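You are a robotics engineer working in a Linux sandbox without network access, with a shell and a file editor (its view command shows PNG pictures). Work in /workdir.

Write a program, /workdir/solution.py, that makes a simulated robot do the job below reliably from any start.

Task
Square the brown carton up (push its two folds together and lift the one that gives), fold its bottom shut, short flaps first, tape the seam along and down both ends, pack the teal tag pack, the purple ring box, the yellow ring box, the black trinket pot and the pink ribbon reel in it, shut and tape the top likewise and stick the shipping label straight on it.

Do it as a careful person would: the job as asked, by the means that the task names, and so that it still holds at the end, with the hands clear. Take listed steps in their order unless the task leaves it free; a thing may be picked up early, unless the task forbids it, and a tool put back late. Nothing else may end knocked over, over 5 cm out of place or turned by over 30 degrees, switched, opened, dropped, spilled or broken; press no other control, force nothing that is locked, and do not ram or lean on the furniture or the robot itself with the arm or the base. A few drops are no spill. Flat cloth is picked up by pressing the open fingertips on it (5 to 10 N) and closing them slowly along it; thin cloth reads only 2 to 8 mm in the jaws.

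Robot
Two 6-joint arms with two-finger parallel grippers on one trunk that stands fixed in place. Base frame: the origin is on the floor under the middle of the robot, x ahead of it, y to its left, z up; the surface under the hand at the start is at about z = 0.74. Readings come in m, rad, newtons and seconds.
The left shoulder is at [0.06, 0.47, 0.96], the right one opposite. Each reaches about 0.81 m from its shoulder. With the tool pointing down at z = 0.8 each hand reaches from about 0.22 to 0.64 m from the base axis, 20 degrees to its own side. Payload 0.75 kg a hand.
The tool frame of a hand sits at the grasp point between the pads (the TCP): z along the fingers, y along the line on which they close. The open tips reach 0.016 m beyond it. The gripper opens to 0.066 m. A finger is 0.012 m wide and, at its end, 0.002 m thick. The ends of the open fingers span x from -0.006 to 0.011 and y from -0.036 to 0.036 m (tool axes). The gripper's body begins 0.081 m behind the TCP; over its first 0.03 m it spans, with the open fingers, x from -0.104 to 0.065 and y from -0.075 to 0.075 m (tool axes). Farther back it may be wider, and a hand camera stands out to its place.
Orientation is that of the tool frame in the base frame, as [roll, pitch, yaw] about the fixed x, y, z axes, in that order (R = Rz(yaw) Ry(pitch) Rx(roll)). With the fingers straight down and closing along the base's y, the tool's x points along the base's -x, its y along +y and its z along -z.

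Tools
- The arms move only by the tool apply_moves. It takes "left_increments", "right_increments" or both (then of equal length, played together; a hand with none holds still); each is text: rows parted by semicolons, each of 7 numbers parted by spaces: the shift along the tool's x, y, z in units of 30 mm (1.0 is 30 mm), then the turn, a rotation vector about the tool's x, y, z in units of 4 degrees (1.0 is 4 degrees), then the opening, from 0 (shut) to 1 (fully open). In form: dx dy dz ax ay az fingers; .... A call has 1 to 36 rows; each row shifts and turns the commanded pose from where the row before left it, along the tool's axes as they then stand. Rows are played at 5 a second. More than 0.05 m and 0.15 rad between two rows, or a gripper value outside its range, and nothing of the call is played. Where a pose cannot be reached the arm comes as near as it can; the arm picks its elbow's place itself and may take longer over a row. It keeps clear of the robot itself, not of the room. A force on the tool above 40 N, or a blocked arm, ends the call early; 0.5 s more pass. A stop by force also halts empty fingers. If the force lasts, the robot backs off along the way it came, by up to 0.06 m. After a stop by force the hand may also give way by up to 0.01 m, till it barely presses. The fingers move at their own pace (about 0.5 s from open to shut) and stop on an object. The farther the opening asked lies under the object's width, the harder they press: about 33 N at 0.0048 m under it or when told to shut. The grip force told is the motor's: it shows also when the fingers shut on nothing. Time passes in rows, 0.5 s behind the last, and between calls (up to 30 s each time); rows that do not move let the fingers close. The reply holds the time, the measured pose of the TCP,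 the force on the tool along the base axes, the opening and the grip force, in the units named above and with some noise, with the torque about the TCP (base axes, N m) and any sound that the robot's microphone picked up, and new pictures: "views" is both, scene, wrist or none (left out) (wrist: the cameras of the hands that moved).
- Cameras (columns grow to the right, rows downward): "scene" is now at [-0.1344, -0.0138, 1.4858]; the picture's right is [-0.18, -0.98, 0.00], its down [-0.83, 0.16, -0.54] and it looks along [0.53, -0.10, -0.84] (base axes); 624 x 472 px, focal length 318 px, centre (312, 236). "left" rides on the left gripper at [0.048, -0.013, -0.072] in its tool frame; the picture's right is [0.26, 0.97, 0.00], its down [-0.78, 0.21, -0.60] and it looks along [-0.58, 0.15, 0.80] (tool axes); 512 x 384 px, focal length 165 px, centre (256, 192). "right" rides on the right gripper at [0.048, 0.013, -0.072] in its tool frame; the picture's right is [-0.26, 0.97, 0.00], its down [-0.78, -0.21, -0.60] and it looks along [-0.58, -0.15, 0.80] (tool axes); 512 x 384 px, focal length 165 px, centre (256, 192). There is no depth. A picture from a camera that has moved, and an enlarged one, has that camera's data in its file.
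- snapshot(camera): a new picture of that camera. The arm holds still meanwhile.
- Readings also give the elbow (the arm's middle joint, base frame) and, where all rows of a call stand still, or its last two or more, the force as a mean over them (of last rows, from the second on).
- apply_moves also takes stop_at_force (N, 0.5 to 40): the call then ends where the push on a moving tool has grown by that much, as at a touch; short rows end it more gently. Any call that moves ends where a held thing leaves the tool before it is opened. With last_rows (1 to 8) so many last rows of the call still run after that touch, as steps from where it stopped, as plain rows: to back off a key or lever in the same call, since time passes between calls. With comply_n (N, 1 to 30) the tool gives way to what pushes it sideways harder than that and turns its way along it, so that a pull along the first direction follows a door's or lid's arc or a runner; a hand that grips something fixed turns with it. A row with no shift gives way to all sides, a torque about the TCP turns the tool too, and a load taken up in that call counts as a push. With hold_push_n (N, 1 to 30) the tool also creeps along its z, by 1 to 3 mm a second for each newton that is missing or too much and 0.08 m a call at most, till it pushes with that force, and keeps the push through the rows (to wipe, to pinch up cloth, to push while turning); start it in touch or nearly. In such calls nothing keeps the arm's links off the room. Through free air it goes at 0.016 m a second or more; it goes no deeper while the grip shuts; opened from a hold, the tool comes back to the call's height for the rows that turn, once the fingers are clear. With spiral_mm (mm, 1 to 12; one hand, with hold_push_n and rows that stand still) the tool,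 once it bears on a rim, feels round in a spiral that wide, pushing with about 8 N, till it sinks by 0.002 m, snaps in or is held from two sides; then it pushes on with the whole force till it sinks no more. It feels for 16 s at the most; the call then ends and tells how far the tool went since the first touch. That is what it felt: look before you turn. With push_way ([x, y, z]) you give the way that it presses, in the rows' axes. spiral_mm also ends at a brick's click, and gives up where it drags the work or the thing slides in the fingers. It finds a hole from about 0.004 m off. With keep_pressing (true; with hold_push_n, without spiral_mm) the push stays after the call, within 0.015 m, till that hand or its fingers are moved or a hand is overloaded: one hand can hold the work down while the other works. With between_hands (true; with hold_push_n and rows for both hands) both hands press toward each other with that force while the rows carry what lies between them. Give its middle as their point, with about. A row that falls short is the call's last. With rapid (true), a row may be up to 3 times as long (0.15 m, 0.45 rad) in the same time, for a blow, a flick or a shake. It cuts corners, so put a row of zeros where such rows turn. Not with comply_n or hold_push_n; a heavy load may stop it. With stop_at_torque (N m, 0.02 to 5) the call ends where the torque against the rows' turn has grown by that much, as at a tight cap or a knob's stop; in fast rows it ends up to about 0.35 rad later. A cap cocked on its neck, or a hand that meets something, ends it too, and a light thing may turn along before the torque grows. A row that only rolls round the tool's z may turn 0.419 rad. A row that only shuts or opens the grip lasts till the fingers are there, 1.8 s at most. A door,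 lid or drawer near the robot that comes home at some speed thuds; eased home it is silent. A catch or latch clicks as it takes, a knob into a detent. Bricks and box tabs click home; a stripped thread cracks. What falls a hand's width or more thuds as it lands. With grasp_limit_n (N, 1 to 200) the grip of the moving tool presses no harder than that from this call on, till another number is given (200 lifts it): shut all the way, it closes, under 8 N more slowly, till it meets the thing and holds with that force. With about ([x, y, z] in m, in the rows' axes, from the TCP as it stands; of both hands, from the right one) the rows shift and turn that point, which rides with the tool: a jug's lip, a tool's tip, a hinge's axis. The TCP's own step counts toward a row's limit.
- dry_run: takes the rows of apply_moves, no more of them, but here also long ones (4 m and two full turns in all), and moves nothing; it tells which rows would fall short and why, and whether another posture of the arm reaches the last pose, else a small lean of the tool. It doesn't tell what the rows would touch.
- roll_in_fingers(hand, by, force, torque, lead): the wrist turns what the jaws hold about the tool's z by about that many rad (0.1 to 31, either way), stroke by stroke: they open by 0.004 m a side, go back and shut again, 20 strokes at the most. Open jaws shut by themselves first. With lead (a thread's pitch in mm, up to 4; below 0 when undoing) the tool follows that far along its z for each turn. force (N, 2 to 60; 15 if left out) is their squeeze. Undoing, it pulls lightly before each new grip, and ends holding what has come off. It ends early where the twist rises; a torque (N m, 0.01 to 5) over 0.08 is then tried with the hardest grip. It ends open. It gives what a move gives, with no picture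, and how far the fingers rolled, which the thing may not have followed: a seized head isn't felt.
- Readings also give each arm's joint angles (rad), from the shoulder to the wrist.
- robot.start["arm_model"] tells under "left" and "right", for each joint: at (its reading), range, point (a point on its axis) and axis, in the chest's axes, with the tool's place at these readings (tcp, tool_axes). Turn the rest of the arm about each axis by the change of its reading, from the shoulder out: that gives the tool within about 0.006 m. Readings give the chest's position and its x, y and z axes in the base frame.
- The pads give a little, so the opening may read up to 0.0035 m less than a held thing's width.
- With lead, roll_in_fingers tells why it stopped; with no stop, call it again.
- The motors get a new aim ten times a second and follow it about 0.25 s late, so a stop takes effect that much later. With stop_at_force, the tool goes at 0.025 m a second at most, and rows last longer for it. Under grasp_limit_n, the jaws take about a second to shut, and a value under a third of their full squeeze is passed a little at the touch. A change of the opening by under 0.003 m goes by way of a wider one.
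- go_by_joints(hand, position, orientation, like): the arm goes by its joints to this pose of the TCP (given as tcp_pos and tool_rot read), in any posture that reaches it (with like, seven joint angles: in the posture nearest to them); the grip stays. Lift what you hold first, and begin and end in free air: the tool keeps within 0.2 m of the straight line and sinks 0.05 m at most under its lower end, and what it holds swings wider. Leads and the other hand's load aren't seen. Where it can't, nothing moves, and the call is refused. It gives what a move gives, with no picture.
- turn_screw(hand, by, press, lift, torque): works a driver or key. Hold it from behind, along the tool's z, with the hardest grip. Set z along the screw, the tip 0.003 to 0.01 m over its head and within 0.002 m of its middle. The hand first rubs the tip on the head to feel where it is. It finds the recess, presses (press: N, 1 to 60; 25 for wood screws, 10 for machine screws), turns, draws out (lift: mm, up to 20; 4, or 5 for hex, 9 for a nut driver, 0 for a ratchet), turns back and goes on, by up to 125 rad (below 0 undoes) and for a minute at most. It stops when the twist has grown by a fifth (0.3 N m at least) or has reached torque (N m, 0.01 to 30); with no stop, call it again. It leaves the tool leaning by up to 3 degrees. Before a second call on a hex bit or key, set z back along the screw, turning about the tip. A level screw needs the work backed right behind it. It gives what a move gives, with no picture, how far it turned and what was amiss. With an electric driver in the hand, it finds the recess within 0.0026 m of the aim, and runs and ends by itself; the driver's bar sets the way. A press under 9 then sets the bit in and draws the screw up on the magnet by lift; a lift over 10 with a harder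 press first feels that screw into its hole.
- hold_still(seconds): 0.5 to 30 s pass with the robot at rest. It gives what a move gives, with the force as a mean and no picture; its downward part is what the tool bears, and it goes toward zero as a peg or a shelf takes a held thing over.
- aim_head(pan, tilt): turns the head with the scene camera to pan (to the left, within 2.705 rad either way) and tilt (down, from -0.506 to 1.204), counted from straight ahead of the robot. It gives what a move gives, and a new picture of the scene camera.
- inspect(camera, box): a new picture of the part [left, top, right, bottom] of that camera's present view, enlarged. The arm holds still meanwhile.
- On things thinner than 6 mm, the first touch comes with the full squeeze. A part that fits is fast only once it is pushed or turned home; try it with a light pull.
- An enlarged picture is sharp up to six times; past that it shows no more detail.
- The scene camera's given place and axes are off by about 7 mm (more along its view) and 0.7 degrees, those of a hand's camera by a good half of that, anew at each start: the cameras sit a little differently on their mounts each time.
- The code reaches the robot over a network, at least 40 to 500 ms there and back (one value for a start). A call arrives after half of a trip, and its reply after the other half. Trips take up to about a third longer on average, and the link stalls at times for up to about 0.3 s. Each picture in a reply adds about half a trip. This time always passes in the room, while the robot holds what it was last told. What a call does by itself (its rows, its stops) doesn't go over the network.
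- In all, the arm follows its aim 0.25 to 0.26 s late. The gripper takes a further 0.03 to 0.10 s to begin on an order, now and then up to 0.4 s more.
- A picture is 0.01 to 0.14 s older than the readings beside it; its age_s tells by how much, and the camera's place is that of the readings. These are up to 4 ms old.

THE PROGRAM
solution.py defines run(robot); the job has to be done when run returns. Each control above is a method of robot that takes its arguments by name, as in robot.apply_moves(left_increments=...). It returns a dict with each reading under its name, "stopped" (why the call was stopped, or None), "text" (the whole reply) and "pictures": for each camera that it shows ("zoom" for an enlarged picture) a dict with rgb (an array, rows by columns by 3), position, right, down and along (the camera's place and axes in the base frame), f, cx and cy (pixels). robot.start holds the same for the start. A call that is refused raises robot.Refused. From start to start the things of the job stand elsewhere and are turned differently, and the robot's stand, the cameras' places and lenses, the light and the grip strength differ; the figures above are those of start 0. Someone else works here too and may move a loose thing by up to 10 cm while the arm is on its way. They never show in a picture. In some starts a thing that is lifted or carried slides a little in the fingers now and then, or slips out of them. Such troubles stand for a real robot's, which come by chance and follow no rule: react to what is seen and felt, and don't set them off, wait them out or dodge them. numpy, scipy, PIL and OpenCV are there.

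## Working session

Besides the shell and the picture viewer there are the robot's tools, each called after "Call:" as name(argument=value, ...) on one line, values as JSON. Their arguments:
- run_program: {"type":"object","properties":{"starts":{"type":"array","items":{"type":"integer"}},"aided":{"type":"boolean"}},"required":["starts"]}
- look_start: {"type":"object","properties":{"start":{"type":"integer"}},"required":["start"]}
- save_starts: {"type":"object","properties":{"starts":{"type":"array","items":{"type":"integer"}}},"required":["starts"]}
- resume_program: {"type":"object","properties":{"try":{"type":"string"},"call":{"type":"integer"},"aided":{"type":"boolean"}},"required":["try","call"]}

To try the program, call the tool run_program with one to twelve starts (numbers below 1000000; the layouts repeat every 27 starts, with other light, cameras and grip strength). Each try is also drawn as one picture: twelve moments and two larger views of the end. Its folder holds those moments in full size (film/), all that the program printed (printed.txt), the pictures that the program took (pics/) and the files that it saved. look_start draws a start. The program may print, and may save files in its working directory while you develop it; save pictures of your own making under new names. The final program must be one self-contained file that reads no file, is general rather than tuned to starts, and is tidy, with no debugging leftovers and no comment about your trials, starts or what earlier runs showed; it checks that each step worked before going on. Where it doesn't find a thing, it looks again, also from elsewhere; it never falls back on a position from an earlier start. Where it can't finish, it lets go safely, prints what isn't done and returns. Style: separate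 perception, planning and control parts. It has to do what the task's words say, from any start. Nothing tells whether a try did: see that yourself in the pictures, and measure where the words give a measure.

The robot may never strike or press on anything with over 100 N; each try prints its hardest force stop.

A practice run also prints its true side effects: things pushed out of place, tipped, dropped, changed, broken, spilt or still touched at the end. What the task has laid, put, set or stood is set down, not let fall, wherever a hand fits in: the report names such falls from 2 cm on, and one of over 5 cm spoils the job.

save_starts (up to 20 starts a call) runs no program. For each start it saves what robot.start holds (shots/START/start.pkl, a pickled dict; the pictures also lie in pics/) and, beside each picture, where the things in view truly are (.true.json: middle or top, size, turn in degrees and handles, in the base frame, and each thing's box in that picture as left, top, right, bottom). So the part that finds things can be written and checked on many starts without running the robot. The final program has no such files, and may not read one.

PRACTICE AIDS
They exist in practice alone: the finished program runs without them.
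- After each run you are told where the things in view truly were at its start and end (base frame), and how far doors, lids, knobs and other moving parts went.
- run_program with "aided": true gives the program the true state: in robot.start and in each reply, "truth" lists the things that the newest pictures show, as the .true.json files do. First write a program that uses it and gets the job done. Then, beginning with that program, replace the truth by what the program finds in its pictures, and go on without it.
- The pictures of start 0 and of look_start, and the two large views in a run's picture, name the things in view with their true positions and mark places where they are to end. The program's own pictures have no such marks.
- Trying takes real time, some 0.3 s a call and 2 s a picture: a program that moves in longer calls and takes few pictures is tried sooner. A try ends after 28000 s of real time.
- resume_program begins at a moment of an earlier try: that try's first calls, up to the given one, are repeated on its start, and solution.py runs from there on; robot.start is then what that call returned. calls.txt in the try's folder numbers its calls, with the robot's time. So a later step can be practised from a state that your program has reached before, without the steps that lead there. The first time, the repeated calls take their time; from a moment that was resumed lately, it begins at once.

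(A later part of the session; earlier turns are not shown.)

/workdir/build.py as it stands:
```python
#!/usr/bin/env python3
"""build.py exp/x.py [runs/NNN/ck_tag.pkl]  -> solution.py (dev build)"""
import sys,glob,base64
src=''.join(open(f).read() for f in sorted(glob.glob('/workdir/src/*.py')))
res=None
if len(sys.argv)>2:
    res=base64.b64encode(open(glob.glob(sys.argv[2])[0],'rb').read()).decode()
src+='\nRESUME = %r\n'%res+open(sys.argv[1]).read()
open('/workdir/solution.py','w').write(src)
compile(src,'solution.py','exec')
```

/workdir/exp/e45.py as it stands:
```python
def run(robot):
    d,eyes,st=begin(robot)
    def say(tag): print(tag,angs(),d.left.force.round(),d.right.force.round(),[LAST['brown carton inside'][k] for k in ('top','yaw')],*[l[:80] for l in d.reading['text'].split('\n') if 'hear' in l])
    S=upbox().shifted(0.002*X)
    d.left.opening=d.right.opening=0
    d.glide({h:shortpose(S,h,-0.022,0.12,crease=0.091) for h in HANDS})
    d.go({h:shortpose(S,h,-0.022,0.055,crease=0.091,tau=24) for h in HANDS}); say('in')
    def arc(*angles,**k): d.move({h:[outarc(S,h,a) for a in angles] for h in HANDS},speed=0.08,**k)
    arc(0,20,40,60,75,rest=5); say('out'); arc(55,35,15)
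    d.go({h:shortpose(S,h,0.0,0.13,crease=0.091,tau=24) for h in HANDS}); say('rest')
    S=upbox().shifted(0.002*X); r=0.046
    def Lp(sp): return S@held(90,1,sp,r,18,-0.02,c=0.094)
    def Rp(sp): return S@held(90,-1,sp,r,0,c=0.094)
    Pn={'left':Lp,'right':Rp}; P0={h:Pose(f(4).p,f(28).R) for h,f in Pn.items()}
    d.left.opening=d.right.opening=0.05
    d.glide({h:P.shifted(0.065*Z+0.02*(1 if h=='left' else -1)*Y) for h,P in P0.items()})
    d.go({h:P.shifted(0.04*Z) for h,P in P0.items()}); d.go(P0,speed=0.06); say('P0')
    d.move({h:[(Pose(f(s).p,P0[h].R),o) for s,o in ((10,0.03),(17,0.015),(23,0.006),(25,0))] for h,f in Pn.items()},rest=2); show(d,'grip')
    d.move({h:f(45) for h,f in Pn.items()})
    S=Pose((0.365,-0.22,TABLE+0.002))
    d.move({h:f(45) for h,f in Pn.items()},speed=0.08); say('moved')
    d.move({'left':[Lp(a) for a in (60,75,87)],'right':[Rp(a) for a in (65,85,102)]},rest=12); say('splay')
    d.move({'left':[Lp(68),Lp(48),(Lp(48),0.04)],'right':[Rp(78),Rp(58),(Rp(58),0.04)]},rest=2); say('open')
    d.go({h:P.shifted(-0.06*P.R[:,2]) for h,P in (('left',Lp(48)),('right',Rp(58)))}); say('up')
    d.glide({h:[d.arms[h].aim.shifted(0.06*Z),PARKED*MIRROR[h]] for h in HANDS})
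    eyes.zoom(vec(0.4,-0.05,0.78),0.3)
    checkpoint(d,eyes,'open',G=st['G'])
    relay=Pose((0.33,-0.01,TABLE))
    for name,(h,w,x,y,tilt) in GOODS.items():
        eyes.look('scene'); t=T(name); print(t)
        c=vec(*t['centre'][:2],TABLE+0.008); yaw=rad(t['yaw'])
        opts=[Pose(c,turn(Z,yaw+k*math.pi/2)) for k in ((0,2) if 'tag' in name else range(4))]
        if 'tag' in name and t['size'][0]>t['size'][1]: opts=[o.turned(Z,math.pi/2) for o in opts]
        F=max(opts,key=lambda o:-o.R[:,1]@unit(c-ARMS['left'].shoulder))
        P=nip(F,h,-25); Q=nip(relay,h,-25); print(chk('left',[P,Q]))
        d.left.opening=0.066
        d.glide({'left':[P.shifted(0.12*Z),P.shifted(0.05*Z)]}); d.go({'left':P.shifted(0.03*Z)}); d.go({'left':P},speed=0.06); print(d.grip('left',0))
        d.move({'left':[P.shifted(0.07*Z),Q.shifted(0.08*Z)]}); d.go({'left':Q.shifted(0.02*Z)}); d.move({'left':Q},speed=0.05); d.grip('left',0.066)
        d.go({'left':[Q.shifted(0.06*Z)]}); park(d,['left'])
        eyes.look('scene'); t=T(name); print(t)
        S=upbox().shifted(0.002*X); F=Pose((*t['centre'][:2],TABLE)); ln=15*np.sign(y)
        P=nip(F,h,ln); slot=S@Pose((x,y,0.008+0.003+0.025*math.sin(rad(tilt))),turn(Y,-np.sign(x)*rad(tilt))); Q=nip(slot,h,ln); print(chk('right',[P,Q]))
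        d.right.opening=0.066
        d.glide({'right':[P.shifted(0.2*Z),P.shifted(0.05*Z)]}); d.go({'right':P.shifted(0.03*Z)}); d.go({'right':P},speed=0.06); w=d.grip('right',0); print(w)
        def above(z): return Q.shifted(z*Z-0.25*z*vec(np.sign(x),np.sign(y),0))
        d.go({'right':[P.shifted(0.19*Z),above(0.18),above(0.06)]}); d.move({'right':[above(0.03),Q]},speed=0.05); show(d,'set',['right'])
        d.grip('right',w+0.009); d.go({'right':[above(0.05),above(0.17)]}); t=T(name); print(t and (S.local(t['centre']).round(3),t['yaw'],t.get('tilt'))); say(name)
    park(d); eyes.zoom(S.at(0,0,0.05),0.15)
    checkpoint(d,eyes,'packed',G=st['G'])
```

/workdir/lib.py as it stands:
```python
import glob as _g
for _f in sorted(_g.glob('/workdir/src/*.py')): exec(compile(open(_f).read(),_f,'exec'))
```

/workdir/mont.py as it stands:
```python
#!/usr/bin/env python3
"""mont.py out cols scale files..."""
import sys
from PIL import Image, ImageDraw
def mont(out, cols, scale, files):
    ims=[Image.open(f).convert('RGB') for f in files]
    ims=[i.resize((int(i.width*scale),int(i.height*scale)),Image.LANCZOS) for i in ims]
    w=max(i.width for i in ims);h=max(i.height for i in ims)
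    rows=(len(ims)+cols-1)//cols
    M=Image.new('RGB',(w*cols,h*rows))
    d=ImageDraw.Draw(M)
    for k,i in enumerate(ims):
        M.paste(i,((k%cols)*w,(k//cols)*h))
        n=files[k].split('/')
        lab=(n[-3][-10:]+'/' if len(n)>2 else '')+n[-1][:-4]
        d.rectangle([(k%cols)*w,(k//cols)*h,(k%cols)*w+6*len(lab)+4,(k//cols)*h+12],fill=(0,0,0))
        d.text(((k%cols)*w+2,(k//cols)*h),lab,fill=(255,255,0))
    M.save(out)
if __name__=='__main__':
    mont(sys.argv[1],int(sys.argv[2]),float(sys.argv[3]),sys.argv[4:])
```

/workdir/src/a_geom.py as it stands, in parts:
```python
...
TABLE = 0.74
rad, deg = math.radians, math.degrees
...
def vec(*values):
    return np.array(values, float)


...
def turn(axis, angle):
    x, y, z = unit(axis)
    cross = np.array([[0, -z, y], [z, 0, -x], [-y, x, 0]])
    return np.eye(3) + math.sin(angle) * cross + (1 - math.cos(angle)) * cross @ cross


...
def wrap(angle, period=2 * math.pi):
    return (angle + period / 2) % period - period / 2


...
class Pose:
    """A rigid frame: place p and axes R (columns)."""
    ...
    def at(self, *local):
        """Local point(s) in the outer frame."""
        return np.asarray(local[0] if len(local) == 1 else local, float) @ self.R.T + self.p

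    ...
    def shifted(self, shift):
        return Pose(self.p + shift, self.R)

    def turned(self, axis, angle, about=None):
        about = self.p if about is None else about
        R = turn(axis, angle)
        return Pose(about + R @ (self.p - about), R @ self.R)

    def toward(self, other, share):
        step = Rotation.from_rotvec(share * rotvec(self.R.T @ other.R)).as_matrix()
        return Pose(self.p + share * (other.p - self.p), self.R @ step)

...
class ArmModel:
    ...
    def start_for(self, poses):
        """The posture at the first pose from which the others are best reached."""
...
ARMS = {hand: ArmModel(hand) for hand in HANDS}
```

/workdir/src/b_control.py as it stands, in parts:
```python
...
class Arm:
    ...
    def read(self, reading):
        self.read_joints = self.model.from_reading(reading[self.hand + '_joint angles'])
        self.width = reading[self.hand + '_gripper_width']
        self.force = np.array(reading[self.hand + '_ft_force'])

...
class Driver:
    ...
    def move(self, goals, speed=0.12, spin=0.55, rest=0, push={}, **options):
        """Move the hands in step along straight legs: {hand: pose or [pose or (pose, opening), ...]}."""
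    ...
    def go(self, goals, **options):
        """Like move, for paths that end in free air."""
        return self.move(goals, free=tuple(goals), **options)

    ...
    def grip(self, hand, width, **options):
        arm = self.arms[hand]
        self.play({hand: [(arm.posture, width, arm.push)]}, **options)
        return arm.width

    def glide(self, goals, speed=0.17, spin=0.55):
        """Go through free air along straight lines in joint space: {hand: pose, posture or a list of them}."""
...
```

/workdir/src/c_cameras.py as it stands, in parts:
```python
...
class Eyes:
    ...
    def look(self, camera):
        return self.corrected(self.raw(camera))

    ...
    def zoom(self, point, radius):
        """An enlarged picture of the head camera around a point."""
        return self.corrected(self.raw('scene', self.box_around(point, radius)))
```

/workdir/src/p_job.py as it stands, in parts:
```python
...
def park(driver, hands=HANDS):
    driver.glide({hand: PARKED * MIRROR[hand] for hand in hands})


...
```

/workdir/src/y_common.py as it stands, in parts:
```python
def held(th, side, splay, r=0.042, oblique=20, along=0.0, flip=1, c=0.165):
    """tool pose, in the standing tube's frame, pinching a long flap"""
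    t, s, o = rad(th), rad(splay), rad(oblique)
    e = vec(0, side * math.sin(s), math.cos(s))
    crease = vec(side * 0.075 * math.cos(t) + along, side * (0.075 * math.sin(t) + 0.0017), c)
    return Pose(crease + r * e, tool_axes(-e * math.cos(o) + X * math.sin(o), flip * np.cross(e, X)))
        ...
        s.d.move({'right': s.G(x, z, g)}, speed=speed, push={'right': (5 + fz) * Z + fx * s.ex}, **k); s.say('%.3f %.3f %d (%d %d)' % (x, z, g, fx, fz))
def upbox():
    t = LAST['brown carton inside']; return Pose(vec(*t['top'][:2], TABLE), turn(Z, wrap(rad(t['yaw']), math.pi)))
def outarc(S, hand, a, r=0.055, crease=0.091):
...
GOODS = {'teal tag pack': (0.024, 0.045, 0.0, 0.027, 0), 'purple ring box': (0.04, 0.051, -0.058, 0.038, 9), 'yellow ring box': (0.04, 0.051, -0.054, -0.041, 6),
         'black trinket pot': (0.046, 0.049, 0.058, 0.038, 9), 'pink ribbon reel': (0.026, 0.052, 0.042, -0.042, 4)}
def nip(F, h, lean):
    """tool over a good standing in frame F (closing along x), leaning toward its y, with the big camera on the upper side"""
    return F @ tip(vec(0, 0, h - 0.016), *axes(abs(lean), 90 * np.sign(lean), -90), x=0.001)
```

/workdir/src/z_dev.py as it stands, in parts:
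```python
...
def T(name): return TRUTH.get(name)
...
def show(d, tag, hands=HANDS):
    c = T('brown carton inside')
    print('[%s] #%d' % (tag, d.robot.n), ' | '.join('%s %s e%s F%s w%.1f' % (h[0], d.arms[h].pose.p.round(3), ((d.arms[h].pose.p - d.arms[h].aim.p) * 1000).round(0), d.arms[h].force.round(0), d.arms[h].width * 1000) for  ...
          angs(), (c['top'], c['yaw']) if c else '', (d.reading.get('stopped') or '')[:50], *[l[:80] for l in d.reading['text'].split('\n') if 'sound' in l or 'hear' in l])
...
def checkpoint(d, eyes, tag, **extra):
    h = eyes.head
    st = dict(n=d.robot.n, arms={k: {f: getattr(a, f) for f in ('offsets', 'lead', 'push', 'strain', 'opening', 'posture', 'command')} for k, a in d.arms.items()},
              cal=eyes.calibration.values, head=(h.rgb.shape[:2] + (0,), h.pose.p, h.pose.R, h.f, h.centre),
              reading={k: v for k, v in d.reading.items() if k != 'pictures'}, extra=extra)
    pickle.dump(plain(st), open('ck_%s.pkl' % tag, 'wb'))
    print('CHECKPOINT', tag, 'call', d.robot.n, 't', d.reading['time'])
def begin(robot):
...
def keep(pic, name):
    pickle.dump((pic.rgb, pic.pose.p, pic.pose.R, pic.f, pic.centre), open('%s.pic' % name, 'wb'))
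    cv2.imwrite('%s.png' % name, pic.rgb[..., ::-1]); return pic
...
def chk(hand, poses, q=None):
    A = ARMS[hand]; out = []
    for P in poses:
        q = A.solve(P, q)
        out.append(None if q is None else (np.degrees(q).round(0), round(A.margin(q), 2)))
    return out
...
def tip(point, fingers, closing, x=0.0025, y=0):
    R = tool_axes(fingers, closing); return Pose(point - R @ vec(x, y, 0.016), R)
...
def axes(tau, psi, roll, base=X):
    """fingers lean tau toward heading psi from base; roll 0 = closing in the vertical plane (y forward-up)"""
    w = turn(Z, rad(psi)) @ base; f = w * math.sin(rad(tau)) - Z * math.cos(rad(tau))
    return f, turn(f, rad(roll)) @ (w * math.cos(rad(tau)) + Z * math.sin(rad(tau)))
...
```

```bash
cd /workdir && cat > tmp/c.py <<'EOF'
from geo import *
for ob,al in ((0,-0.02),(-8,-0.03),(0,-0.05)):
  print(ob,al)
  for y,z,c,sp in ((-0.11,0.74,.094,(25,45)),(-0.24,0.77,.094,(45,55,65,75,85,102)),(-0.24,0.74,.094,(50,)),(-0.10,0.74,.165,(25,40,55,72))):
    S=Pose((0.365,y,z)); print('  ',y,c,[ (a,)+(lambda o:tuple(o[0].astype(int).tolist()) if o else (None,))(o) for a,o in zip(sp,chk('left',[S@held(90,1,a,.046,ob,al,c=c) for a in sp]))])
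  S=Pose((0.41,-0.095,0.74)); print('  shear',[o and o[0].astype(int).tolist() for o in chk('left',[S@held(t,1,25,.046,ob,al) for t in (35,90,146)])])
EOF
python3 - < tmp/c.py
```

```text
0 -0.02
   -0.11 0.094 [(25, -54, 34, 80, -20, 47, -44), (45, -49, 29, 99, -64, 31, 1)]
   -0.24 0.094 [(45, -58, 45, 63, -37, 38, -35), (55, -57, 43, 73, -65, 30, -8), (65, -55, 44, 80, -97, 31, 25), (75, -54, 47, 84, -119, 40, 46), (85, -54, 52, 84, -131, 51, 58), (102, -54, 63, 78, -142, 70, 66)]
   -0.24 0.094 [(50, -57, 47, 69, -54, 31, -17)]
   -0.1 0.165 [(25, -54, 27, 76, -17, 57, -47), (40, -50, 22, 93, -40, 40, -24), (55, -46, 21, 104, -77, 36, 13), (72, -42, 26, 112, -111, 49, 49)]
  shear [[-47, 52, 32, -17, 77, -46], [-49, 32, 68, -18, 62, -43], [-57, 30, 72, -16, 58, -51]]
-8 -0.03
   -0.11 0.094 [(25, -53, 36, 76, -26, 55, -38), (45, -48, 31, 95, -62, 41, 0)]
   -0.24 0.094 [(45, -57, 48, 58, -43, 47, -31), (55, -55, 45, 69, -65, 40, -8), (65, -54, 46, 76, -89, 40, 17), (75, -53, 49, 80, -108, 46, 37), (85, -52, 53, 80, -120, 56, 50), (102, -53, 64, 73, -133, 72, 61)]
   -0.24 0.094 [(50, -56, 49, 65, -56, 40, -16)]
   -0.1 0.165 [(25, -52, 30, 73, -24, 64, -42), (40, -48, 24, 89, -44, 50, -21), (55, -44, 23, 101, -73, 45, 10), (72, -41, 28, 108, -101, 55, 42)]
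  shear [None, [-48, 35, 63, -24, 70, -40], [-56, 33, 68, -23, 65, -47]]
0 -0.05
   -0.11 0.094 [(25, -57, 31, 85, -19, 44, -46), (45, -52, 27, 104, -68, 28, 4)]
   -0.24 0.094 [(45, -61, 42, 69, -38, 34, -36), (55, -59, 40, 79, -69, 26, -4), (65, -58, 41, 85, -104, 30, 31), (75, -57, 44, 89, -125, 40, 52), (85, -57, 49, 89, -136, 52, 63), (102, -57, 61, 83, -146, 71, 70)]
   -0.24 0.094 [(50, -60, 44, 75, -57, 27, -15)]
   -0.1 0.165 [(25, -57, 24, 82, -17, 54, -49), (40, -53, 19, 98, -40, 37, -26), (55, -49, 18, 109, -81, 33, 16), (72, -46, 23, 117, -116, 48, 53)]
  shear [[-49, 44, 47, -17, 70, -46], [-52, 28, 75, -18, 58, -45], [-60, 27, 77, -15, 55, -54]]
```

```bash
cd /workdir && python3 - <<'EOF'
s=open('exp/e45.py').read()
s=s.replace("held(90,1,sp,r,18,-0.02,c=0.094)","held(90,1,sp,r,0,-0.04,c=0.094)")
s=s.replace("S=Pose((0.365,-0.22,TABLE+0.002))","S=S.shifted(0.025*Z); d.move({h:f(45) for h,f in Pn.items()}); S=Pose((0.365,-0.22,TABLE+0.025))")
s=s.replace("(60,75,87)","(60,78,96)")
s=s.replace("d.move({'left':[Lp(68),Lp(48),(Lp(48),0.04)],'right':[Rp(78),Rp(58),(Rp(58),0.04)]},rest=2); say('open')","d.move({'left':[Lp(74),Lp(54)],'right':[Rp(78),Rp(58)]}); S=S.shifted(-0.024*Z); d.move({'left':[Lp(54),(Lp(54),0.04)],'right':[Rp(58),(Rp(58),0.04)]},speed=0.06,rest=2); say('open')").replace("Lp(48)","Lp(54)")
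open('exp/e45.py','w').write(s)
EOF
./build.py exp/e45.py runs/061_start7/ck_over.pkl
```

```text
(no output)
```

Call:
resume_program(try="061_start7", call=376, aided=true)

```text
start 7: the program crashed; ended at 640 s after 135 calls; force stops 0; side effects: none; picture: runs/062_start7/film.png
truly, at the start (base frame, m): brown carton middle [0.419, -0.052, 0.742], turned -85.0 degrees; teal tag pack middle [0.54, 0.212, 0.76], turned -90.0 degrees; brown carton inside top [0.379, -0.055, 0.818], turned -85.0 degrees; purple ring box middle [0.369, 0.262, 0.768], turned -90.0 degrees; yellow ring box middle [0.369, 0.162, 0.768], turned -90.0 degrees; black trinket pot middle [0.456, 0.262, 0.771], turned -90.0 degrees; pink ribbon reel middle [0.456, 0.162, 0.761], turned -90.0 degrees; shipping label middle [0.66, 0.194, 0.815], turned -89.0 degrees; brown carton left bottom flap middle [0.336, -0.023, 0.748], turned to 0.0 degrees (shut 90.0, open 0.0); brown carton front bottom flap middle [0.335, -0.058, 0.742], turned to 0.0 degrees (shut 90.0, open 0.0); black work board middle [0.454, 0.212, 0.744], turned -90.0 degrees; brown carton left wall middle [0.416, -0.017, 0.748], turned to 2.0 degrees (shut 90.0, open 0.0); brown carton back bottom flap middle [0.347, -0.208, 0.751], turned to 0.0 degrees (shut 90.0, open 0.0); brown carton back wall middle [0.431, -0.201, 0.751], turned to 178.0 degrees (shut 90.0, open 0.0); brown carton left top flap middle [0.496, -0.01, 0.748], turned to 0.0 degrees (shut 90.0, open 0.0); brown carton front top flap middle [0.502, -0.045, 0.742], turned to 0.0 degrees (shut 90.0, open 0.0)
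truly, at the end (base frame, m): brown carton middle [0.381, -0.176, 0.787], turned -5.0 degrees; teal tag pack middle [0.372, -0.189, 0.781], turned -95.0 degrees; brown carton inside top [0.374, -0.252, 0.748], turned -5.0 degrees; purple ring box middle [0.323, -0.223, 0.767], turned 176.0 degrees; yellow ring box middle [0.331, -0.013, 0.76], turned -180.0 degrees; black trinket pot middle [0.456, 0.262, 0.771], turned -90.0 degrees; pink ribbon reel middle [0.456, 0.162, 0.761], turned -90.0 degrees; shipping label middle [0.66, 0.194, 0.815], turned -89.0 degrees; brown carton back top flap middle [0.371, -0.361, 0.854], turned to -58.4 degrees (shut 90.0, open 0.0); brown carton front top flap middle [0.384, -0.148, 0.859], turned to -46.0 degrees (shut 90.0, open 0.0); brown carton left top flap middle [0.249, -0.241, 0.864], turned to -26.7 degrees (shut 90.0, open 0.0); brown carton right top flap middle [0.51, -0.263, 0.862], turned to -32.2 degrees (shut 90.0, open 0.0); brown carton back wall middle [0.374, -0.329, 0.788], turned to 92.6 degrees (shut 90.0, open 0.0); brown carton left wall middle [0.266, -0.243, 0.788], turned to 87.4 degrees (shut 90.0, open 0.0); brown carton right wall middle [0.489, -0.262, 0.788], turned to 87.4 degrees (shut 90.0, open 0.0); brown carton back bottom flap middle [0.377, -0.291, 0.742], turned to 89.6 degrees (shut 90.0, open 0.0)
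truly, parts that move: brown carton left bottom flap turns from 90 (shut) to 0 (open) degrees: 0 at the start, 0 to 89.9 on the way, 89.7 at the end; brown carton front bottom flap turns from 90 (shut) to 0 (open) degrees: 0 at the start, 0 to 90.3 on the way, 90 at the end; brown carton left wall turns from 90 (shut) to 0 (open) degrees: 2 at the start, 2 to 87.5 on the way, 87.4 at the end; brown carton back bottom flap turns from 90 (shut) to 0 (open) degrees: 0 at the start, 0 to 90 on the way, 89.6 at the end; brown carton back wall turns from 90 (shut) to 0 (open) degrees: 178 at the start, 92.5 to 178 on the way, 92.6 at the end; brown carton left top flap turns from 90 (shut) to 0 (open) degrees: 0 at the start, -55.4 to 0.1 on the way, -26.7 at the end; brown carton front top flap turns from 90 (shut) to 0 (open) degrees: 0 at the start, -86.2 to 1.7 on the way, -46 at the end; brown carton right bottom flap turns from 90 (shut) to 0 (open) degrees: 90 at the start, 89.7 to 90 on the way, 89.7 at the end
3.] F[ -8. -11.  26.] w43.3 fbf=90 ftf=-46 lbf=90 rbf=90 bbf=90 lw=88 rw=88 bw=92 ([0.382, -0.266, 0.8], 6.0) 
(array([0.003, 0.019, 0.041]), -92.0, 90)
teal tag pack ftf=-46 ltf=-27 btf=-58 rtf=-32 bw=93 lw=87 rw=87 fbf=90 [0. 1. 1.] [-0. -0. -2.] [[0.374, -0.264, 0.748], -2.0]
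{'name': 'purple ring box', 'centre': [0.369, 0.262, 0.768], 'size': [0.051, 0.051, 0.04], 'yaw': -90.0, 'tilt': 0, 'foot_top_z': [0.748, 0.788]}
[(array([-44.,  18., 131.,  56.,  21., -95.]), np.float64(0.71)), (array([ -55.,   41.,   88.,  154.,  -33., -125.]), np.float64(0.22))]
0.047
{'name': 'purple ring box', 'centre': [0.329, -0.014, 0.76], 'size': [0.051, 0.051, 0.04], 'yaw': 180.0, 'tilt': 0, 'foot_top_z': [0.74, 0.78]}
[(array([ 56.,  41.,  85.,  12.,  42., -42.]), np.float64(0.43)), (array([ 33.,  21., 121.,  27.,  40., -75.]), np.float64(0.78))]
0.0471
[set] #485 r [ 0.325 -0.227  0.795] e[-0. -0.  1.] F[ 0. -1.  2.] w46.7 lbf=90 lw=87 fbf=90 bbf=90 ltf=-27 bw=93 ftf=-46 rbf=90 ([0.374, -0.252, 0.748], -5.0) 
(array([-0.054,  0.039,  0.027]), 176.0, 0)
purple ring box btf=-58 ltf=-27 ftf=-46 rtf=-32 bw=93 lw=87 rw=87 bbf=90 [ 1.  0. -1.] [ 0.  0. -2.] [[0.374, -0.252, 0.748], -5.0]
{'name': 'yellow ring box', 'centre': [0.369, 0.162, 0.768], 'size': [0.051, 0.051, 0.04], 'yaw': -90.0, 'tilt': 0, 'foot_top_z': [0.748, 0.788]}
[(array([-55.,  27., 114.,  42.,  31., -90.]), np.float64(0.67)), (array([ -55.,   41.,   88.,  154.,  -33., -125.]), np.float64(0.22))]
0.0481
{'name': 'yellow ring box', 'centre': [0.331, -0.013, 0.76], 'size': [0.051, 0.051, 0.04], 'yaw': -180.0, 'tilt': 0, 'foot_top_z': [0.74, 0.78]}
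[(array([ 62.,  61.,  45.,  -7.,  87., 153.]), np.float64(0.08)), (array([ 39.,  23., 116.,  -8.,  56., 139.]), np.float64(0.48))]
Traceback (most recent call last):
  File "solution.py", line 840, in run
    d.glide({'right':[P.shifted(0.2*Z),P.shifted(0.05*Z)]}); d.go({'right':P.shifted(0.03*Z)}); d.go({'right':P},speed=0.06); w=d.grip('right',0); print(w)
    ~~~~~~~^^^^^^^^^^^^^^^^^^^^^^^^^^^^^^^^^^^^^^^^^^^^^^^^
  File "solution.py", line 377, in glide
    raise Trouble('the %s hand cannot reach %s %s' % (hand, point, goal))
<run_path>.Trouble: the right hand cannot reach Pose([ 0.331  -0.0098  0.9797], z=[ 0.    -0.259 -0.966], y=[1. 0. 0.]) None
```

```bash
cd /workdir && head -19 runs/062_start7/printed.txt | cut -c1-230; ls runs/062_start7/pics | grep png | tr '\n' ' '; python3 mont.py tmp/m.png 2 1 runs/062_start7/pics/*zoom.png runs/062_start7/film/11*.png
```

```text
in lw=88 rw=88 btf=1 lbf=90 rbf=90 [ 1. -0.  1.] [1. 1. 2.] [[0.364, -0.113, 0.748], -1.0]
out ltf=-55 rtf=-65 rw=88 lw=88 lbf=90 rbf=90 btf=1 [ 4. -1.  6.] [-8. -2.  3.] [[0.366, -0.11, 0.748], 1.0]
rest ltf=-27 rtf=-33 btf=1 rw=88 lw=88 bw=92 rbf=90 [ 0.  1. -2.] [ 0. -0. -3.] [[0.363, -0.111, 0.748], 0.0]
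P0 btf=1 bw=92 ltf=-27 lw=88 bbf=90 fbf=90 rtf=-33 [-1.  0.  2.] [0. 1. 1.] [[0.363, -0.111, 0.748], 0.0]
[grip] #396 l [ 0.324 -0.016  0.875] e[-1. -1. -1.] F[ 2. -6. -0.] w3.4 | r [ 0.367 -0.206  0.876] e[2. 1. 1.] F[ 4.  3. -1.] w3.3 btf=-22 ftf=-21 bw=92 ltf=-27 bbf=90 lw=88 fbf=90 lbf=90 ([0.364, -0.11, 0.748], 0.0) 
moved btf=-42 ftf=-42 bw=92 ltf=-27 bbf=90 fbf=90 lw=88 lbf=90 rtf=-33 [-3.  4.  0.] [ 3.  1. -3.] [[0.362, -0.11, 0.772], 0.0]
splay btf=-106 ftf=-86 bw=92 bbf=90 fbf=90 lw=88 lbf=90 ltf=-27 [-1.  2.  2.] [-8. -6. 36.] [[0.373, -0.229, 0.785], 0.0]
open btf=-57 ftf=-47 bw=92 bbf=90 ltf=-27 fbf=90 lw=88 lbf=90 rw=88 [0. 0. 1.] [ 1. -0.  1.] [[0.373, -0.229, 0.785], 0.0]
up btf=-57 ftf=-47 bw=92 ltf=-27 bbf=90 fbf=90 lw=88 rtf=-33 lbf=90 [ 2. -4. -2.] [-1.  1. -3.] [[0.373, -0.229, 0.785], 0.0]
CHECKPOINT open call 413 t 513.2
{'name': 'teal tag pack', 'centre': [0.54, 0.212, 0.76], 'size': [0.075, 0.045, 0.024], 'yaw': -90.0, 'tilt': 0, 'foot_top_z': [0.748, 0.772]}
[(array([-19.,  47.,  77., -31.,  51.,  89.]), np.float64(0.32)), (array([-55.,  43.,  88., -28.,  31.,  56.]), np.float64(0.4))]
0.0428
{'name': 'teal tag pack', 'centre': [0.331, -0.014, 0.752], 'size': [0.075, 0.045, 0.024], 'yaw': -90.0, 'tilt': 0, 'foot_top_z': [0.74, 0.764]}
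[(array([ 56.,  43.,  85.,  13.,  40., -43.]), np.float64(0.4)), (array([ 36.,  27., 114.,  23.,  33., -74.]), np.float64(0.67))]
0.0432
[set] #447 r [ 0.373 -0.196  0.788] e[ 7.  0. 13.] F[ -8. -11.  26.] w43.3 fbf=90 ftf=-46 lbf=90 rbf=90 bbf=90 lw=88 rw=88 bw=92 ([0.382, -0.266, 0.8], 6.0) 
(array([0.003, 0.019, 0.041]), -92.0, 90)
teal tag pack ftf=-46 ltf=-27 btf=-58 rtf=-32 bw=93 lw=87 rw=87 fbf=90 [0. 1. 1.] [-0. -0. -2.] [[0.374, -0.264, 0.748], -2.0]
437_zoom.png 476_zoom.png 477_scene.png 498_scene.png 515_scene.png 536_scene.png 553_scene.png 574_scene.png 
```

View /workdir/tmp/m.png

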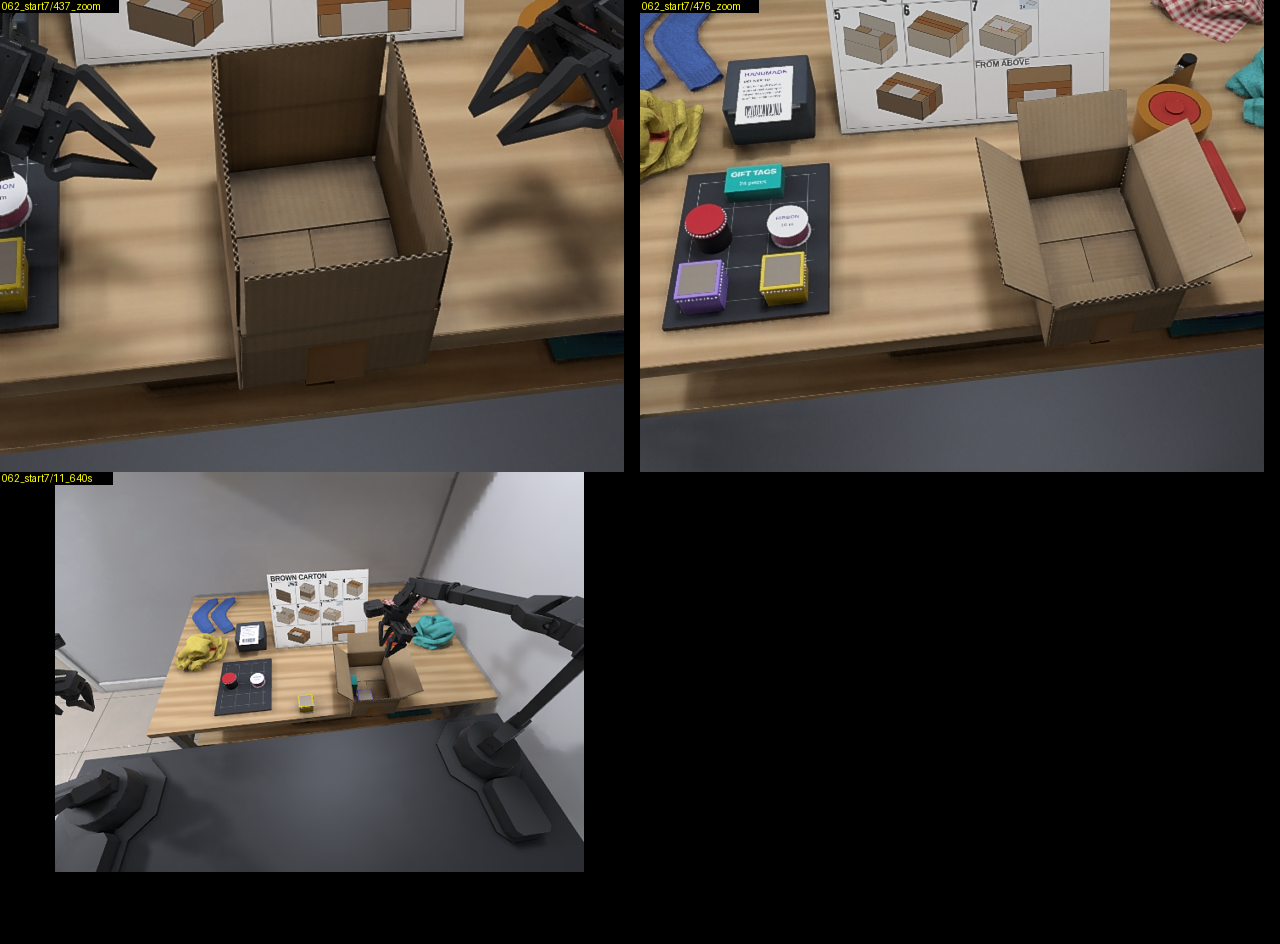

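```bash
cd /workdir
python3 - <<'EOF'
s=open('src/y_common.py').read()
s=s.replace('''def upbox():
    t = LAST['brown carton inside']; return Pose(vec(*t['top'][:2], TABLE), turn(Z, wrap(rad(t['yaw']), math.pi)))''','''def upbox(eyes):
    eyes.look('scene'); yaw = None; cs = []
    for n, off in (('brown carton', (-0.003, 0.0767)), ('brown carton back wall', (0.003, -0.0767)), ('brown carton left wall', (-0.1118, 0)), ('brown carton right wall', (0.1118, 0))):
        t = T(n)
        if t:
            y = wrap(rad(t['yaw']), math.pi / 2) + (0 if abs(off[1]) > 0 else rad(2.5))
            if yaw is None: yaw = y
            cs.append(vec(*t['centre'][:2], TABLE) - turn(Z, yaw) @ vec(*off, 0))
    print('upbox', np.round(cs, 3).tolist(), round(deg(yaw)))
    return Pose(np.mean(cs, 0), turn(Z, yaw))''')
open('src/y_common.py','w').write(s)
s=open('exp/e45.py').read()
s=s.replace("upbox().shifted(0.002*X)","upbox(eyes)")
s=s.replace("S=S.shifted(0.025*Z); d.move({h:f(45) for h,f in Pn.items()}); S=Pose((0.365,-0.22,TABLE+0.025))","S=S.shifted(0.075*Z)")
s=s.replace("(60,78,96)","(65,85,106)").replace("S=S.shifted(-0.024*Z); d.move({'left':[Lp(54)","S=Pose((0.365,-0.22,TABLE+0.03)); d.move({'left':Lp(56),'right':Rp(56)}); S=S.shifted(-0.029*Z); d.move({'left':[Lp(54)")
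s=s.replace("relay=Pose((0.33,-0.01,TABLE))","relay=Pose((0.32,-0.02,TABLE))")
s=s.replace("d.glide({'right':[P.shifted(0.2*Z),P.shifted(0.05*Z)]})","hi=P.turned(X,rad(10)-rad(ln)).shifted(0.18*Z); d.glide({'right':[hi,P.shifted(0.06*Z)]})")
s=s.replace("d.go({'right':[P.shifted(0.19*Z),above(0.18),above(0.06)]})","d.go({'right':[P.shifted(0.05*Z),hi,above(0.18),above(0.06)]})")
s=s.replace("-0.25*z*vec(np.sign(x),np.sign(y),0)","-z*vec(0.2*np.sign(x),0.08*np.sign(y),0)")
s=s.replace("eyes.look('scene'); t=T(name); print(t)\n        S=upbox(eyes);","S=upbox(eyes); t=T(name);").replace("t=T(name); print(t)\n","t=T(name)\n").replace("; print(chk('left',[P,Q]))","").replace("; print(chk('right',[P,Q]))","")
s=s.replace("d.glide({'left':[P.shifted(0.12*Z),P.shifted(0.05*Z)]})","d.glide({'left':[ARMS['left'].start_for([P.shifted(z*Z),P.toward(Q,0.5),Q]) for z in (0.12,0.05)]})")
open('exp/e45.py','w').write(s)
EOF
./build.py exp/e45.py runs/061_start7/ck_over.pkl
```

```text
(no output)
```

Call:
resume_program(try="061_start7", call=376, aided=true)

```text
start 7: the program crashed; ended at 460 s after 1 calls; force stops 0; side effects: none; picture: runs/063_start7/film.png
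truly, at the start (base frame, m): brown carton middle [0.419, -0.052, 0.742], turned -85.0 degrees; teal tag pack middle [0.54, 0.212, 0.76], turned -90.0 degrees; brown carton inside top [0.379, -0.055, 0.818], turned -85.0 degrees; purple ring box middle [0.369, 0.262, 0.768], turned -90.0 degrees; yellow ring box middle [0.369, 0.162, 0.768], turned -90.0 degrees; black trinket pot middle [0.456, 0.262, 0.771], turned -90.0 degrees; pink ribbon reel middle [0.456, 0.162, 0.761], turned -90.0 degrees; shipping label middle [0.66, 0.194, 0.815], turned -89.0 degrees; brown carton left bottom flap middle [0.336, -0.023, 0.748], turned to 0.0 degrees (shut 90.0, open 0.0); brown carton front bottom flap middle [0.335, -0.058, 0.742], turned to 0.0 degrees (shut 90.0, open 0.0); black work board middle [0.454, 0.212, 0.744], turned -90.0 degrees; brown carton left wall middle [0.416, -0.017, 0.748], turned to 2.0 degrees (shut 90.0, open 0.0); brown carton back bottom flap middle [0.347, -0.208, 0.751], turned to 0.0 degrees (shut 90.0, open 0.0); brown carton back wall middle [0.431, -0.201, 0.751], turned to 178.0 degrees (shut 90.0, open 0.0); brown carton left top flap middle [0.496, -0.01, 0.748], turned to 0.0 degrees (shut 90.0, open 0.0); brown carton front top flap middle [0.502, -0.045, 0.742], turned to 0.0 degrees (shut 90.0, open 0.0)
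truly, at the end (base frame, m): brown carton middle [0.365, -0.036, 0.787], turned -1.0 degrees; teal tag pack middle [0.54, 0.212, 0.76], turned -90.0 degrees; brown carton inside top [0.364, -0.113, 0.748], turned -1.0 degrees; purple ring box middle [0.369, 0.262, 0.768], turned -90.0 degrees; yellow ring box middle [0.369, 0.162, 0.768], turned -90.0 degrees; black trinket pot middle [0.456, 0.262, 0.771], turned -90.0 degrees; pink ribbon reel middle [0.456, 0.162, 0.761], turned -90.0 degrees; shipping label middle [0.66, 0.194, 0.815], turned -89.0 degrees; brown carton back top flap middle [0.369, -0.188, 0.872], turned to 1.1 degrees (shut 90.0, open 0.0); brown carton front top flap middle [0.365, -0.036, 0.871], turned to 0.7 degrees (shut 90.0, open 0.0); brown carton back wall middle [0.369, -0.19, 0.788], turned to 92.5 degrees (shut 90.0, open 0.0); brown carton right top flap middle [0.478, -0.114, 0.868], turned to 0.5 degrees (shut 90.0, open 0.0); brown carton left top flap middle [0.255, -0.111, 0.868], turned to 0.1 degrees (shut 90.0, open 0.0); brown carton back bottom flap middle [0.37, -0.152, 0.742], turned to 89.8 degrees (shut 90.0, open 0.0); brown carton front bottom flap middle [0.364, -0.074, 0.742], turned to 90.2 degrees (shut 90.0, open 0.0); brown carton right wall middle [0.479, -0.114, 0.788], turned to 87.5 degrees (shut 90.0, open 0.0)
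truly, parts that move: brown carton left bottom flap turns from 90 (shut) to 0 (open) degrees: 0 at the start, 0 to 0 on the way, 0 at the end; brown carton front bottom flap turns from 90 (shut) to 0 (open) degrees: 0 at the start, 0 to 90.2 on the way, 90.2 at the end; brown carton left wall turns from 90 (shut) to 0 (open) degrees: 2 at the start, 2 to 2 on the way, 2 at the end; brown carton back bottom flap turns from 90 (shut) to 0 (open) degrees: 0 at the start, 0 to 89.8 on the way, 89.8 at the end; brown carton back wall turns from 90 (shut) to 0 (open) degrees: 178 at the start, 92.5 to 178 on the way, 92.5 at the end; brown carton left top flap turns from 90 (shut) to 0 (open) degrees: 0 at the start, 0 to 0.1 on the way, 0.1 at the end; brown carton front top flap turns from 90 (shut) to 0 (open) degrees: 0 at the start, 0 to 0.7 on the way, 0.7 at the end; brown carton back top flap turns from 90 (shut) to 0 (open) degrees: 1.1 at the start, 1.1 to 1.1 on the way, 1.1 at the end
Traceback (most recent call last):
  File "solution.py", line 808, in run
    S=upbox(eyes)
  File "solution.py", line 679, in upbox
    y = wrap(rad(t['yaw']), math.pi / 2) + (0 if abs(off[1]) > 0 else rad(2.5))
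                 ~^^^^^^^
KeyError: 'yaw'
```

```bash
cd /workdir && python3 - <<'EOF'
s=open('src/y_common.py').read()
s=s.replace("""            y = wrap(rad(t['yaw']), math.pi / 2) + (0 if abs(off[1]) > 0 else rad(2.5))
            if yaw is None: yaw = y
""","""            if yaw is None: yaw = wrap(rad((T('brown carton') or T('brown carton inside') or {'yaw': 0})['yaw']), math.pi / 2)
""")
open('src/y_common.py','w').write(s)
EOF
./build.py exp/e45.py runs/061_start7/ck_over.pkl
```

```text
(no output)
```

Call:
resume_program(try="061_start7", call=376, aided=true)

```text
start 7: the program ran to its end; ended at 777 s after 232 calls; force stops 0; side effects: none; picture: runs/064_start7/film.png
truly, at the start (base frame, m): brown carton middle [0.419, -0.052, 0.742], turned -85.0 degrees; teal tag pack middle [0.54, 0.212, 0.76], turned -90.0 degrees; brown carton inside top [0.379, -0.055, 0.818], turned -85.0 degrees; purple ring box middle [0.369, 0.262, 0.768], turned -90.0 degrees; yellow ring box middle [0.369, 0.162, 0.768], turned -90.0 degrees; black trinket pot middle [0.456, 0.262, 0.771], turned -90.0 degrees; pink ribbon reel middle [0.456, 0.162, 0.761], turned -90.0 degrees; shipping label middle [0.66, 0.194, 0.815], turned -89.0 degrees; brown carton left bottom flap middle [0.336, -0.023, 0.748], turned to 0.0 degrees (shut 90.0, open 0.0); brown carton front bottom flap middle [0.335, -0.058, 0.742], turned to 0.0 degrees (shut 90.0, open 0.0); black work board middle [0.454, 0.212, 0.744], turned -90.0 degrees; brown carton left wall middle [0.416, -0.017, 0.748], turned to 2.0 degrees (shut 90.0, open 0.0); brown carton back bottom flap middle [0.347, -0.208, 0.751], turned to 0.0 degrees (shut 90.0, open 0.0); brown carton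 back wall middle [0.431, -0.201, 0.751], turned to 178.0 degrees (shut 90.0, open 0.0); brown carton left top flap middle [0.496, -0.01, 0.748], turned to 0.0 degrees (shut 90.0, open 0.0); brown carton front top flap middle [0.502, -0.045, 0.742], turned to 0.0 degrees (shut 90.0, open 0.0)
truly, at the end (base frame, m): brown carton middle [0.362, -0.143, 0.787], turned 1.0 degrees; teal tag pack middle [0.367, -0.196, 0.756], turned -89.0 degrees; brown carton inside top [0.364, -0.22, 0.748], turned 1.0 degrees; purple ring box middle [0.309, -0.187, 0.767], turned -179.0 degrees; yellow ring box middle [0.362, -0.096, 0.76], turned -180.0 degrees; black trinket pot middle [0.426, -0.18, 0.77], turned 178.0 degrees; pink ribbon reel middle [0.415, -0.259, 0.761], turned -178.0 degrees; shipping label middle [0.66, 0.194, 0.815], turned -89.0 degrees; brown carton back top flap middle [0.373, -0.327, 0.856], turned to -54.6 degrees (shut 90.0, open 0.0); brown carton left top flap middle [0.238, -0.224, 0.864], turned to -25.9 degrees (shut 90.0, open 0.0); brown carton back wall middle [0.372, -0.297, 0.788], turned to 92.5 degrees (shut 90.0, open 0.0); brown carton left wall middle [0.255, -0.223, 0.788], turned to 87.5 degrees (shut 90.0, open 0.0); brown carton back bottom flap middle [0.371, -0.259, 0.742], turned to 89.6 degrees (shut 90.0, open 0.0); brown carton left bottom flap middle [0.293, -0.221, 0.746], turned to 89.7 degrees (shut 90.0, open 0.0); brown carton right top flap middle [0.499, -0.215, 0.862], turned to -32.9 degrees (shut 90.0, open 0.0); red tape gun middle [0.542, -0.414, 0.769], turned -1.0 degrees
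truly, parts that move: brown carton left bottom flap turns from 90 (shut) to 0 (open) degrees: 0 at the start, 0 to 89.9 on the way, 89.7 at the end; brown carton front bottom flap turns from 90 (shut) to 0 (open) degrees: 0 at the start, 0 to 90.2 on the way, 90 at the end; brown carton left wall turns from 90 (shut) to 0 (open) degrees: 2 at the start, 2 to 87.5 on the way, 87.5 at the end; brown carton back bottom flap turns from 90 (shut) to 0 (open) degrees: 0 at the start, 0 to 89.8 on the way, 89.6 at the end; brown carton back wall turns from 90 (shut) to 0 (open) degrees: 178 at the start, 92.5 to 178 on the way, 92.5 at the end; brown carton left top flap turns from 90 (shut) to 0 (open) degrees: 0 at the start, -53.4 to 0.1 on the way, -25.9 at the end; brown carton front top flap turns from 90 (shut) to 0 (open) degrees: 0 at the start, -104.4 to 0.7 on the way, -59.9 at the end; brown carton back top flap turns from 90 (shut) to 0 (open) degrees: 1.1 at the start, -98.8 to 1.1 on the way, -54.6 at the end
.0]
open btf=-55 ftf=-54 bw=92 bbf=90 ltf=-26 fbf=90 lw=88 lbf=90 rw=88 [-2.  4.  2.] [ 0. -1.  2.] [[0.362, -0.219, 0.779], 0.0]
up btf=-55 ftf=-54 bw=92 ltf=-26 bbf=90 fbf=90 lw=88 rtf=-33 lbf=90 [ 4. -4. -1.] [-1. -0. -3.] [[0.362, -0.219, 0.779], 0.0]
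CHECKPOINT open call 415 t 514.2
0.0433
upbox [[0.366, -0.219, 0.74], [0.367, -0.219, 0.74], [0.367, -0.22, 0.74]] 0
0.0429
[set] #449 r [ 0.365 -0.196  0.772] e[-1. -0. -3.] F[ 1. -0.  1.] w42.9 fbf=90 bbf=90 rbf=90 lbf=90 bw=92 rw=88 ftf=-60 lw=88 ([0.364, -0.22, 0.748], 1.0) 
(array([0.   , 0.023, 0.016]), -89.0, 0)
teal tag pack ftf=-60 btf=-55 ltf=-26 rtf=-33 bw=92 rw=88 lw=88 fbf=90 [0. 0. 1.] [ 1. -0. -2.] [[0.364, -0.22, 0.748], 1.0]
0.0475
upbox [[0.366, -0.22, 0.74], [0.368, -0.22, 0.74], [0.367, -0.221, 0.74], [0.367, -0.22, 0.74]] 1
0.0475
[set] #487 r [ 0.313 -0.187  0.794] e[-2. -0. -1.] F[1. 2. 1.] w47.5 lbf=90 fbf=90 lw=88 bbf=90 ftf=-60 ltf=-26 bw=92 rbf=90 ([0.364, -0.22, 0.748], 1.0) 
(array([-0.057,  0.034,  0.027]), -179.0, 0)
purple ring box ftf=-60 ltf=-26 btf=-55 rtf=-33 lw=88 bw=92 rw=88 fbf=90 [ 0. -0.  1.] [-0.  0. -3.] [[0.364, -0.22, 0.748], 1.0]
0.0482
upbox [[0.366, -0.22, 0.74], [0.368, -0.22, 0.74], [0.367, -0.221, 0.74], [0.367, -0.219, 0.74]] 1
0.0
[set] #525 r [ 0.318 -0.258  0.793] e[-0.  0. -0.] F[1. 0. 1.] w0.0 bw=92 lbf=90 bbf=90 lw=88 fbf=90 btf=-55 ltf=-26 rbf=90 ([0.364, -0.22, 0.748], 1.0) 
(array([-0.003,  0.124,  0.02 ]), -180.0, 0)
yellow ring box btf=-55 ltf=-26 ftf=-60 rtf=-33 bw=92 lw=88 rw=88 bbf=90 [ 1.  0. -1.] [ 0. -0. -2.] [[0.364, -0.22, 0.748], 1.0]
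0.0467
upbox [[0.366, -0.22, 0.74], [0.368, -0.22, 0.74], [0.367, -0.221, 0.74], [0.367, -0.219, 0.74]] 1
0.0474
[set] #563 r [ 0.417 -0.183  0.799] e[-0.  1. -1.] F[-4. -3.  0.] w47.4 rbf=90 rw=88 fbf=90 ftf=-60 rtf=-33 bbf=90 bw=92 lbf=90 ([0.364, -0.22, 0.748], 1.0) 
(array([0.06 , 0.039, 0.03 ]), 178.0, 0)
black trinket pot ftf=-60 rtf=-33 btf=-55 ltf=-26 rw=88 bw=92 lw=88 fbf=90 [1. 0. 1.] [-1. -1. -3.] [[0.364, -0.22, 0.748], 1.0]
0.0505
upbox [[0.366, -0.22, 0.74], [0.368, -0.22, 0.74], [0.367, -0.221, 0.74], [0.367, -0.219, 0.74]] 1
0.0506
[set] #601 r [ 0.41  -0.257  0.779] e[2. 1. 0.] F[-1. -2.  1.] w50.6 bbf=90 rbf=90 bw=92 rw=88 fbf=90 btf=-55 rtf=-33 lbf=90 ([0.364, -0.22, 0.748], 1.0) 
(array([ 0.047, -0.04 ,  0.021]), -178.0, 0)
pink ribbon reel btf=-55 rtf=-33 ltf=-26 ftf=-60 bw=92 rw=88 lw=88 bbf=90 [0. 1. 1.] [ 0. -0. -2.] [[0.364, -0.22, 0.748], 1.0]
CHECKPOINT packed call 608 t 776.2
```

```bash
cd /workdir
cat > exp/e46.py <<'EOF'
def run(robot):
    d,eyes,st=begin(robot)
    relay=Pose((0.32,-0.02,TABLE)); name='yellow ring box'; h,w,x,y,tilt=GOODS[name]
    S=upbox(eyes); F=Pose((0.362,-0.096,TABLE)); P=nip(F,h,-50); Q=nip(relay,h,-50); d.left.opening=0.066
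    d.glide({'left':[ARMS['left'].start_for([P.shifted(z*(Z+Y)),Q]) for z in (0.12,0.05)]}); d.go({'left':P.shifted(0.03*(Y+0.5*Z))}); d.go({'left':P},speed=0.06); print(d.grip('left',0))
    d.move({'left':[P.shifted(0.015*Z),Q.shifted(0.015*Z),Q]},speed=0.07); d.grip('left',0.066); d.go({'left':[Q.shifted(0.07*(Z+Y))]}); park(d,['left'])
    S=upbox(eyes); t=T(name); F=Pose((*t['centre'][:2],TABLE)); ln=-15
    P=nip(F,h,ln); slot=S@Pose((x,y,0.008+0.003+0.025*math.sin(rad(tilt))),turn(Y,-np.sign(x)*rad(tilt))); Q=nip(slot,h,ln); d.right.opening=0.066
    hi=P.turned(X,rad(10)-rad(ln)).shifted(0.18*Z); d.glide({'right':[hi,P.shifted(0.06*Z)]}); d.go({'right':P.shifted(0.03*Z)}); d.go({'right':P},speed=0.06); w=d.grip('right',0); print(w)
    def above(z): return Q.shifted(z*Z-z*vec(0.2*np.sign(x),0.08*np.sign(y),0))
    d.go({'right':[P.shifted(0.05*Z),hi,above(0.18),above(0.06)]}); d.move({'right':[above(0.03),Q]},speed=0.05); show(d,'set',['right'])
    d.grip('right',w+0.009); d.go({'right':[above(0.05),above(0.17)]}); park(d)
    keep(eyes.zoom(S.at(0,0,0.05),0.15),'packed')
    checkpoint(d,eyes,'packed',G=st['G'])
    eyes.look('scene'); t=T('shipping label'); print(t)
    Lb=Pose(t['centre'],turn(Z,wrap(rad(t['yaw']+90))))
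    keep(eyes.zoom(Lb.p,0.08),'label')
    def N(back,up=0,tau=66,o=0.024): return Lb@tip(vec(-0.057+0.012-back,0,up),*axes(tau,0,0),x=0.001)
    print(chk('left',[N(0.05),N(0)]),N(0).R.round(2))
    d.left.opening=0.024
    d.glide({'left':[N(0.06,0.1),N(0.05,0.01)]}); eyes.look('left')
    d.go({'left':N(0.025,0.0)},speed=0.05); d.go({'left':N(0)},speed=0.04); show(d,'at',['left']); eyes.look('left'); eyes.zoom(Lb.p,0.08)
    checkpoint(d,eyes,'atlabel',G=st['G'],Lb=Lb)
    d.grip('left',0); show(d,'grip',['left']); eyes.look('left')
    for b,u in ((0.02,0.002),(0.06,0.005),(0.12,0.02),(0.12,0.08)):
        d.move({'left':N(b,u)},speed=0.05); show(d,'pull',['left']); print(T('shipping label')); eyes.look('left')
    eyes.zoom(Lb.at(-0.1,0,0.05),0.12)
EOF
./build.py exp/e46.py runs/064_start7/ck_packed.pkl
```

```text
(no output)
```

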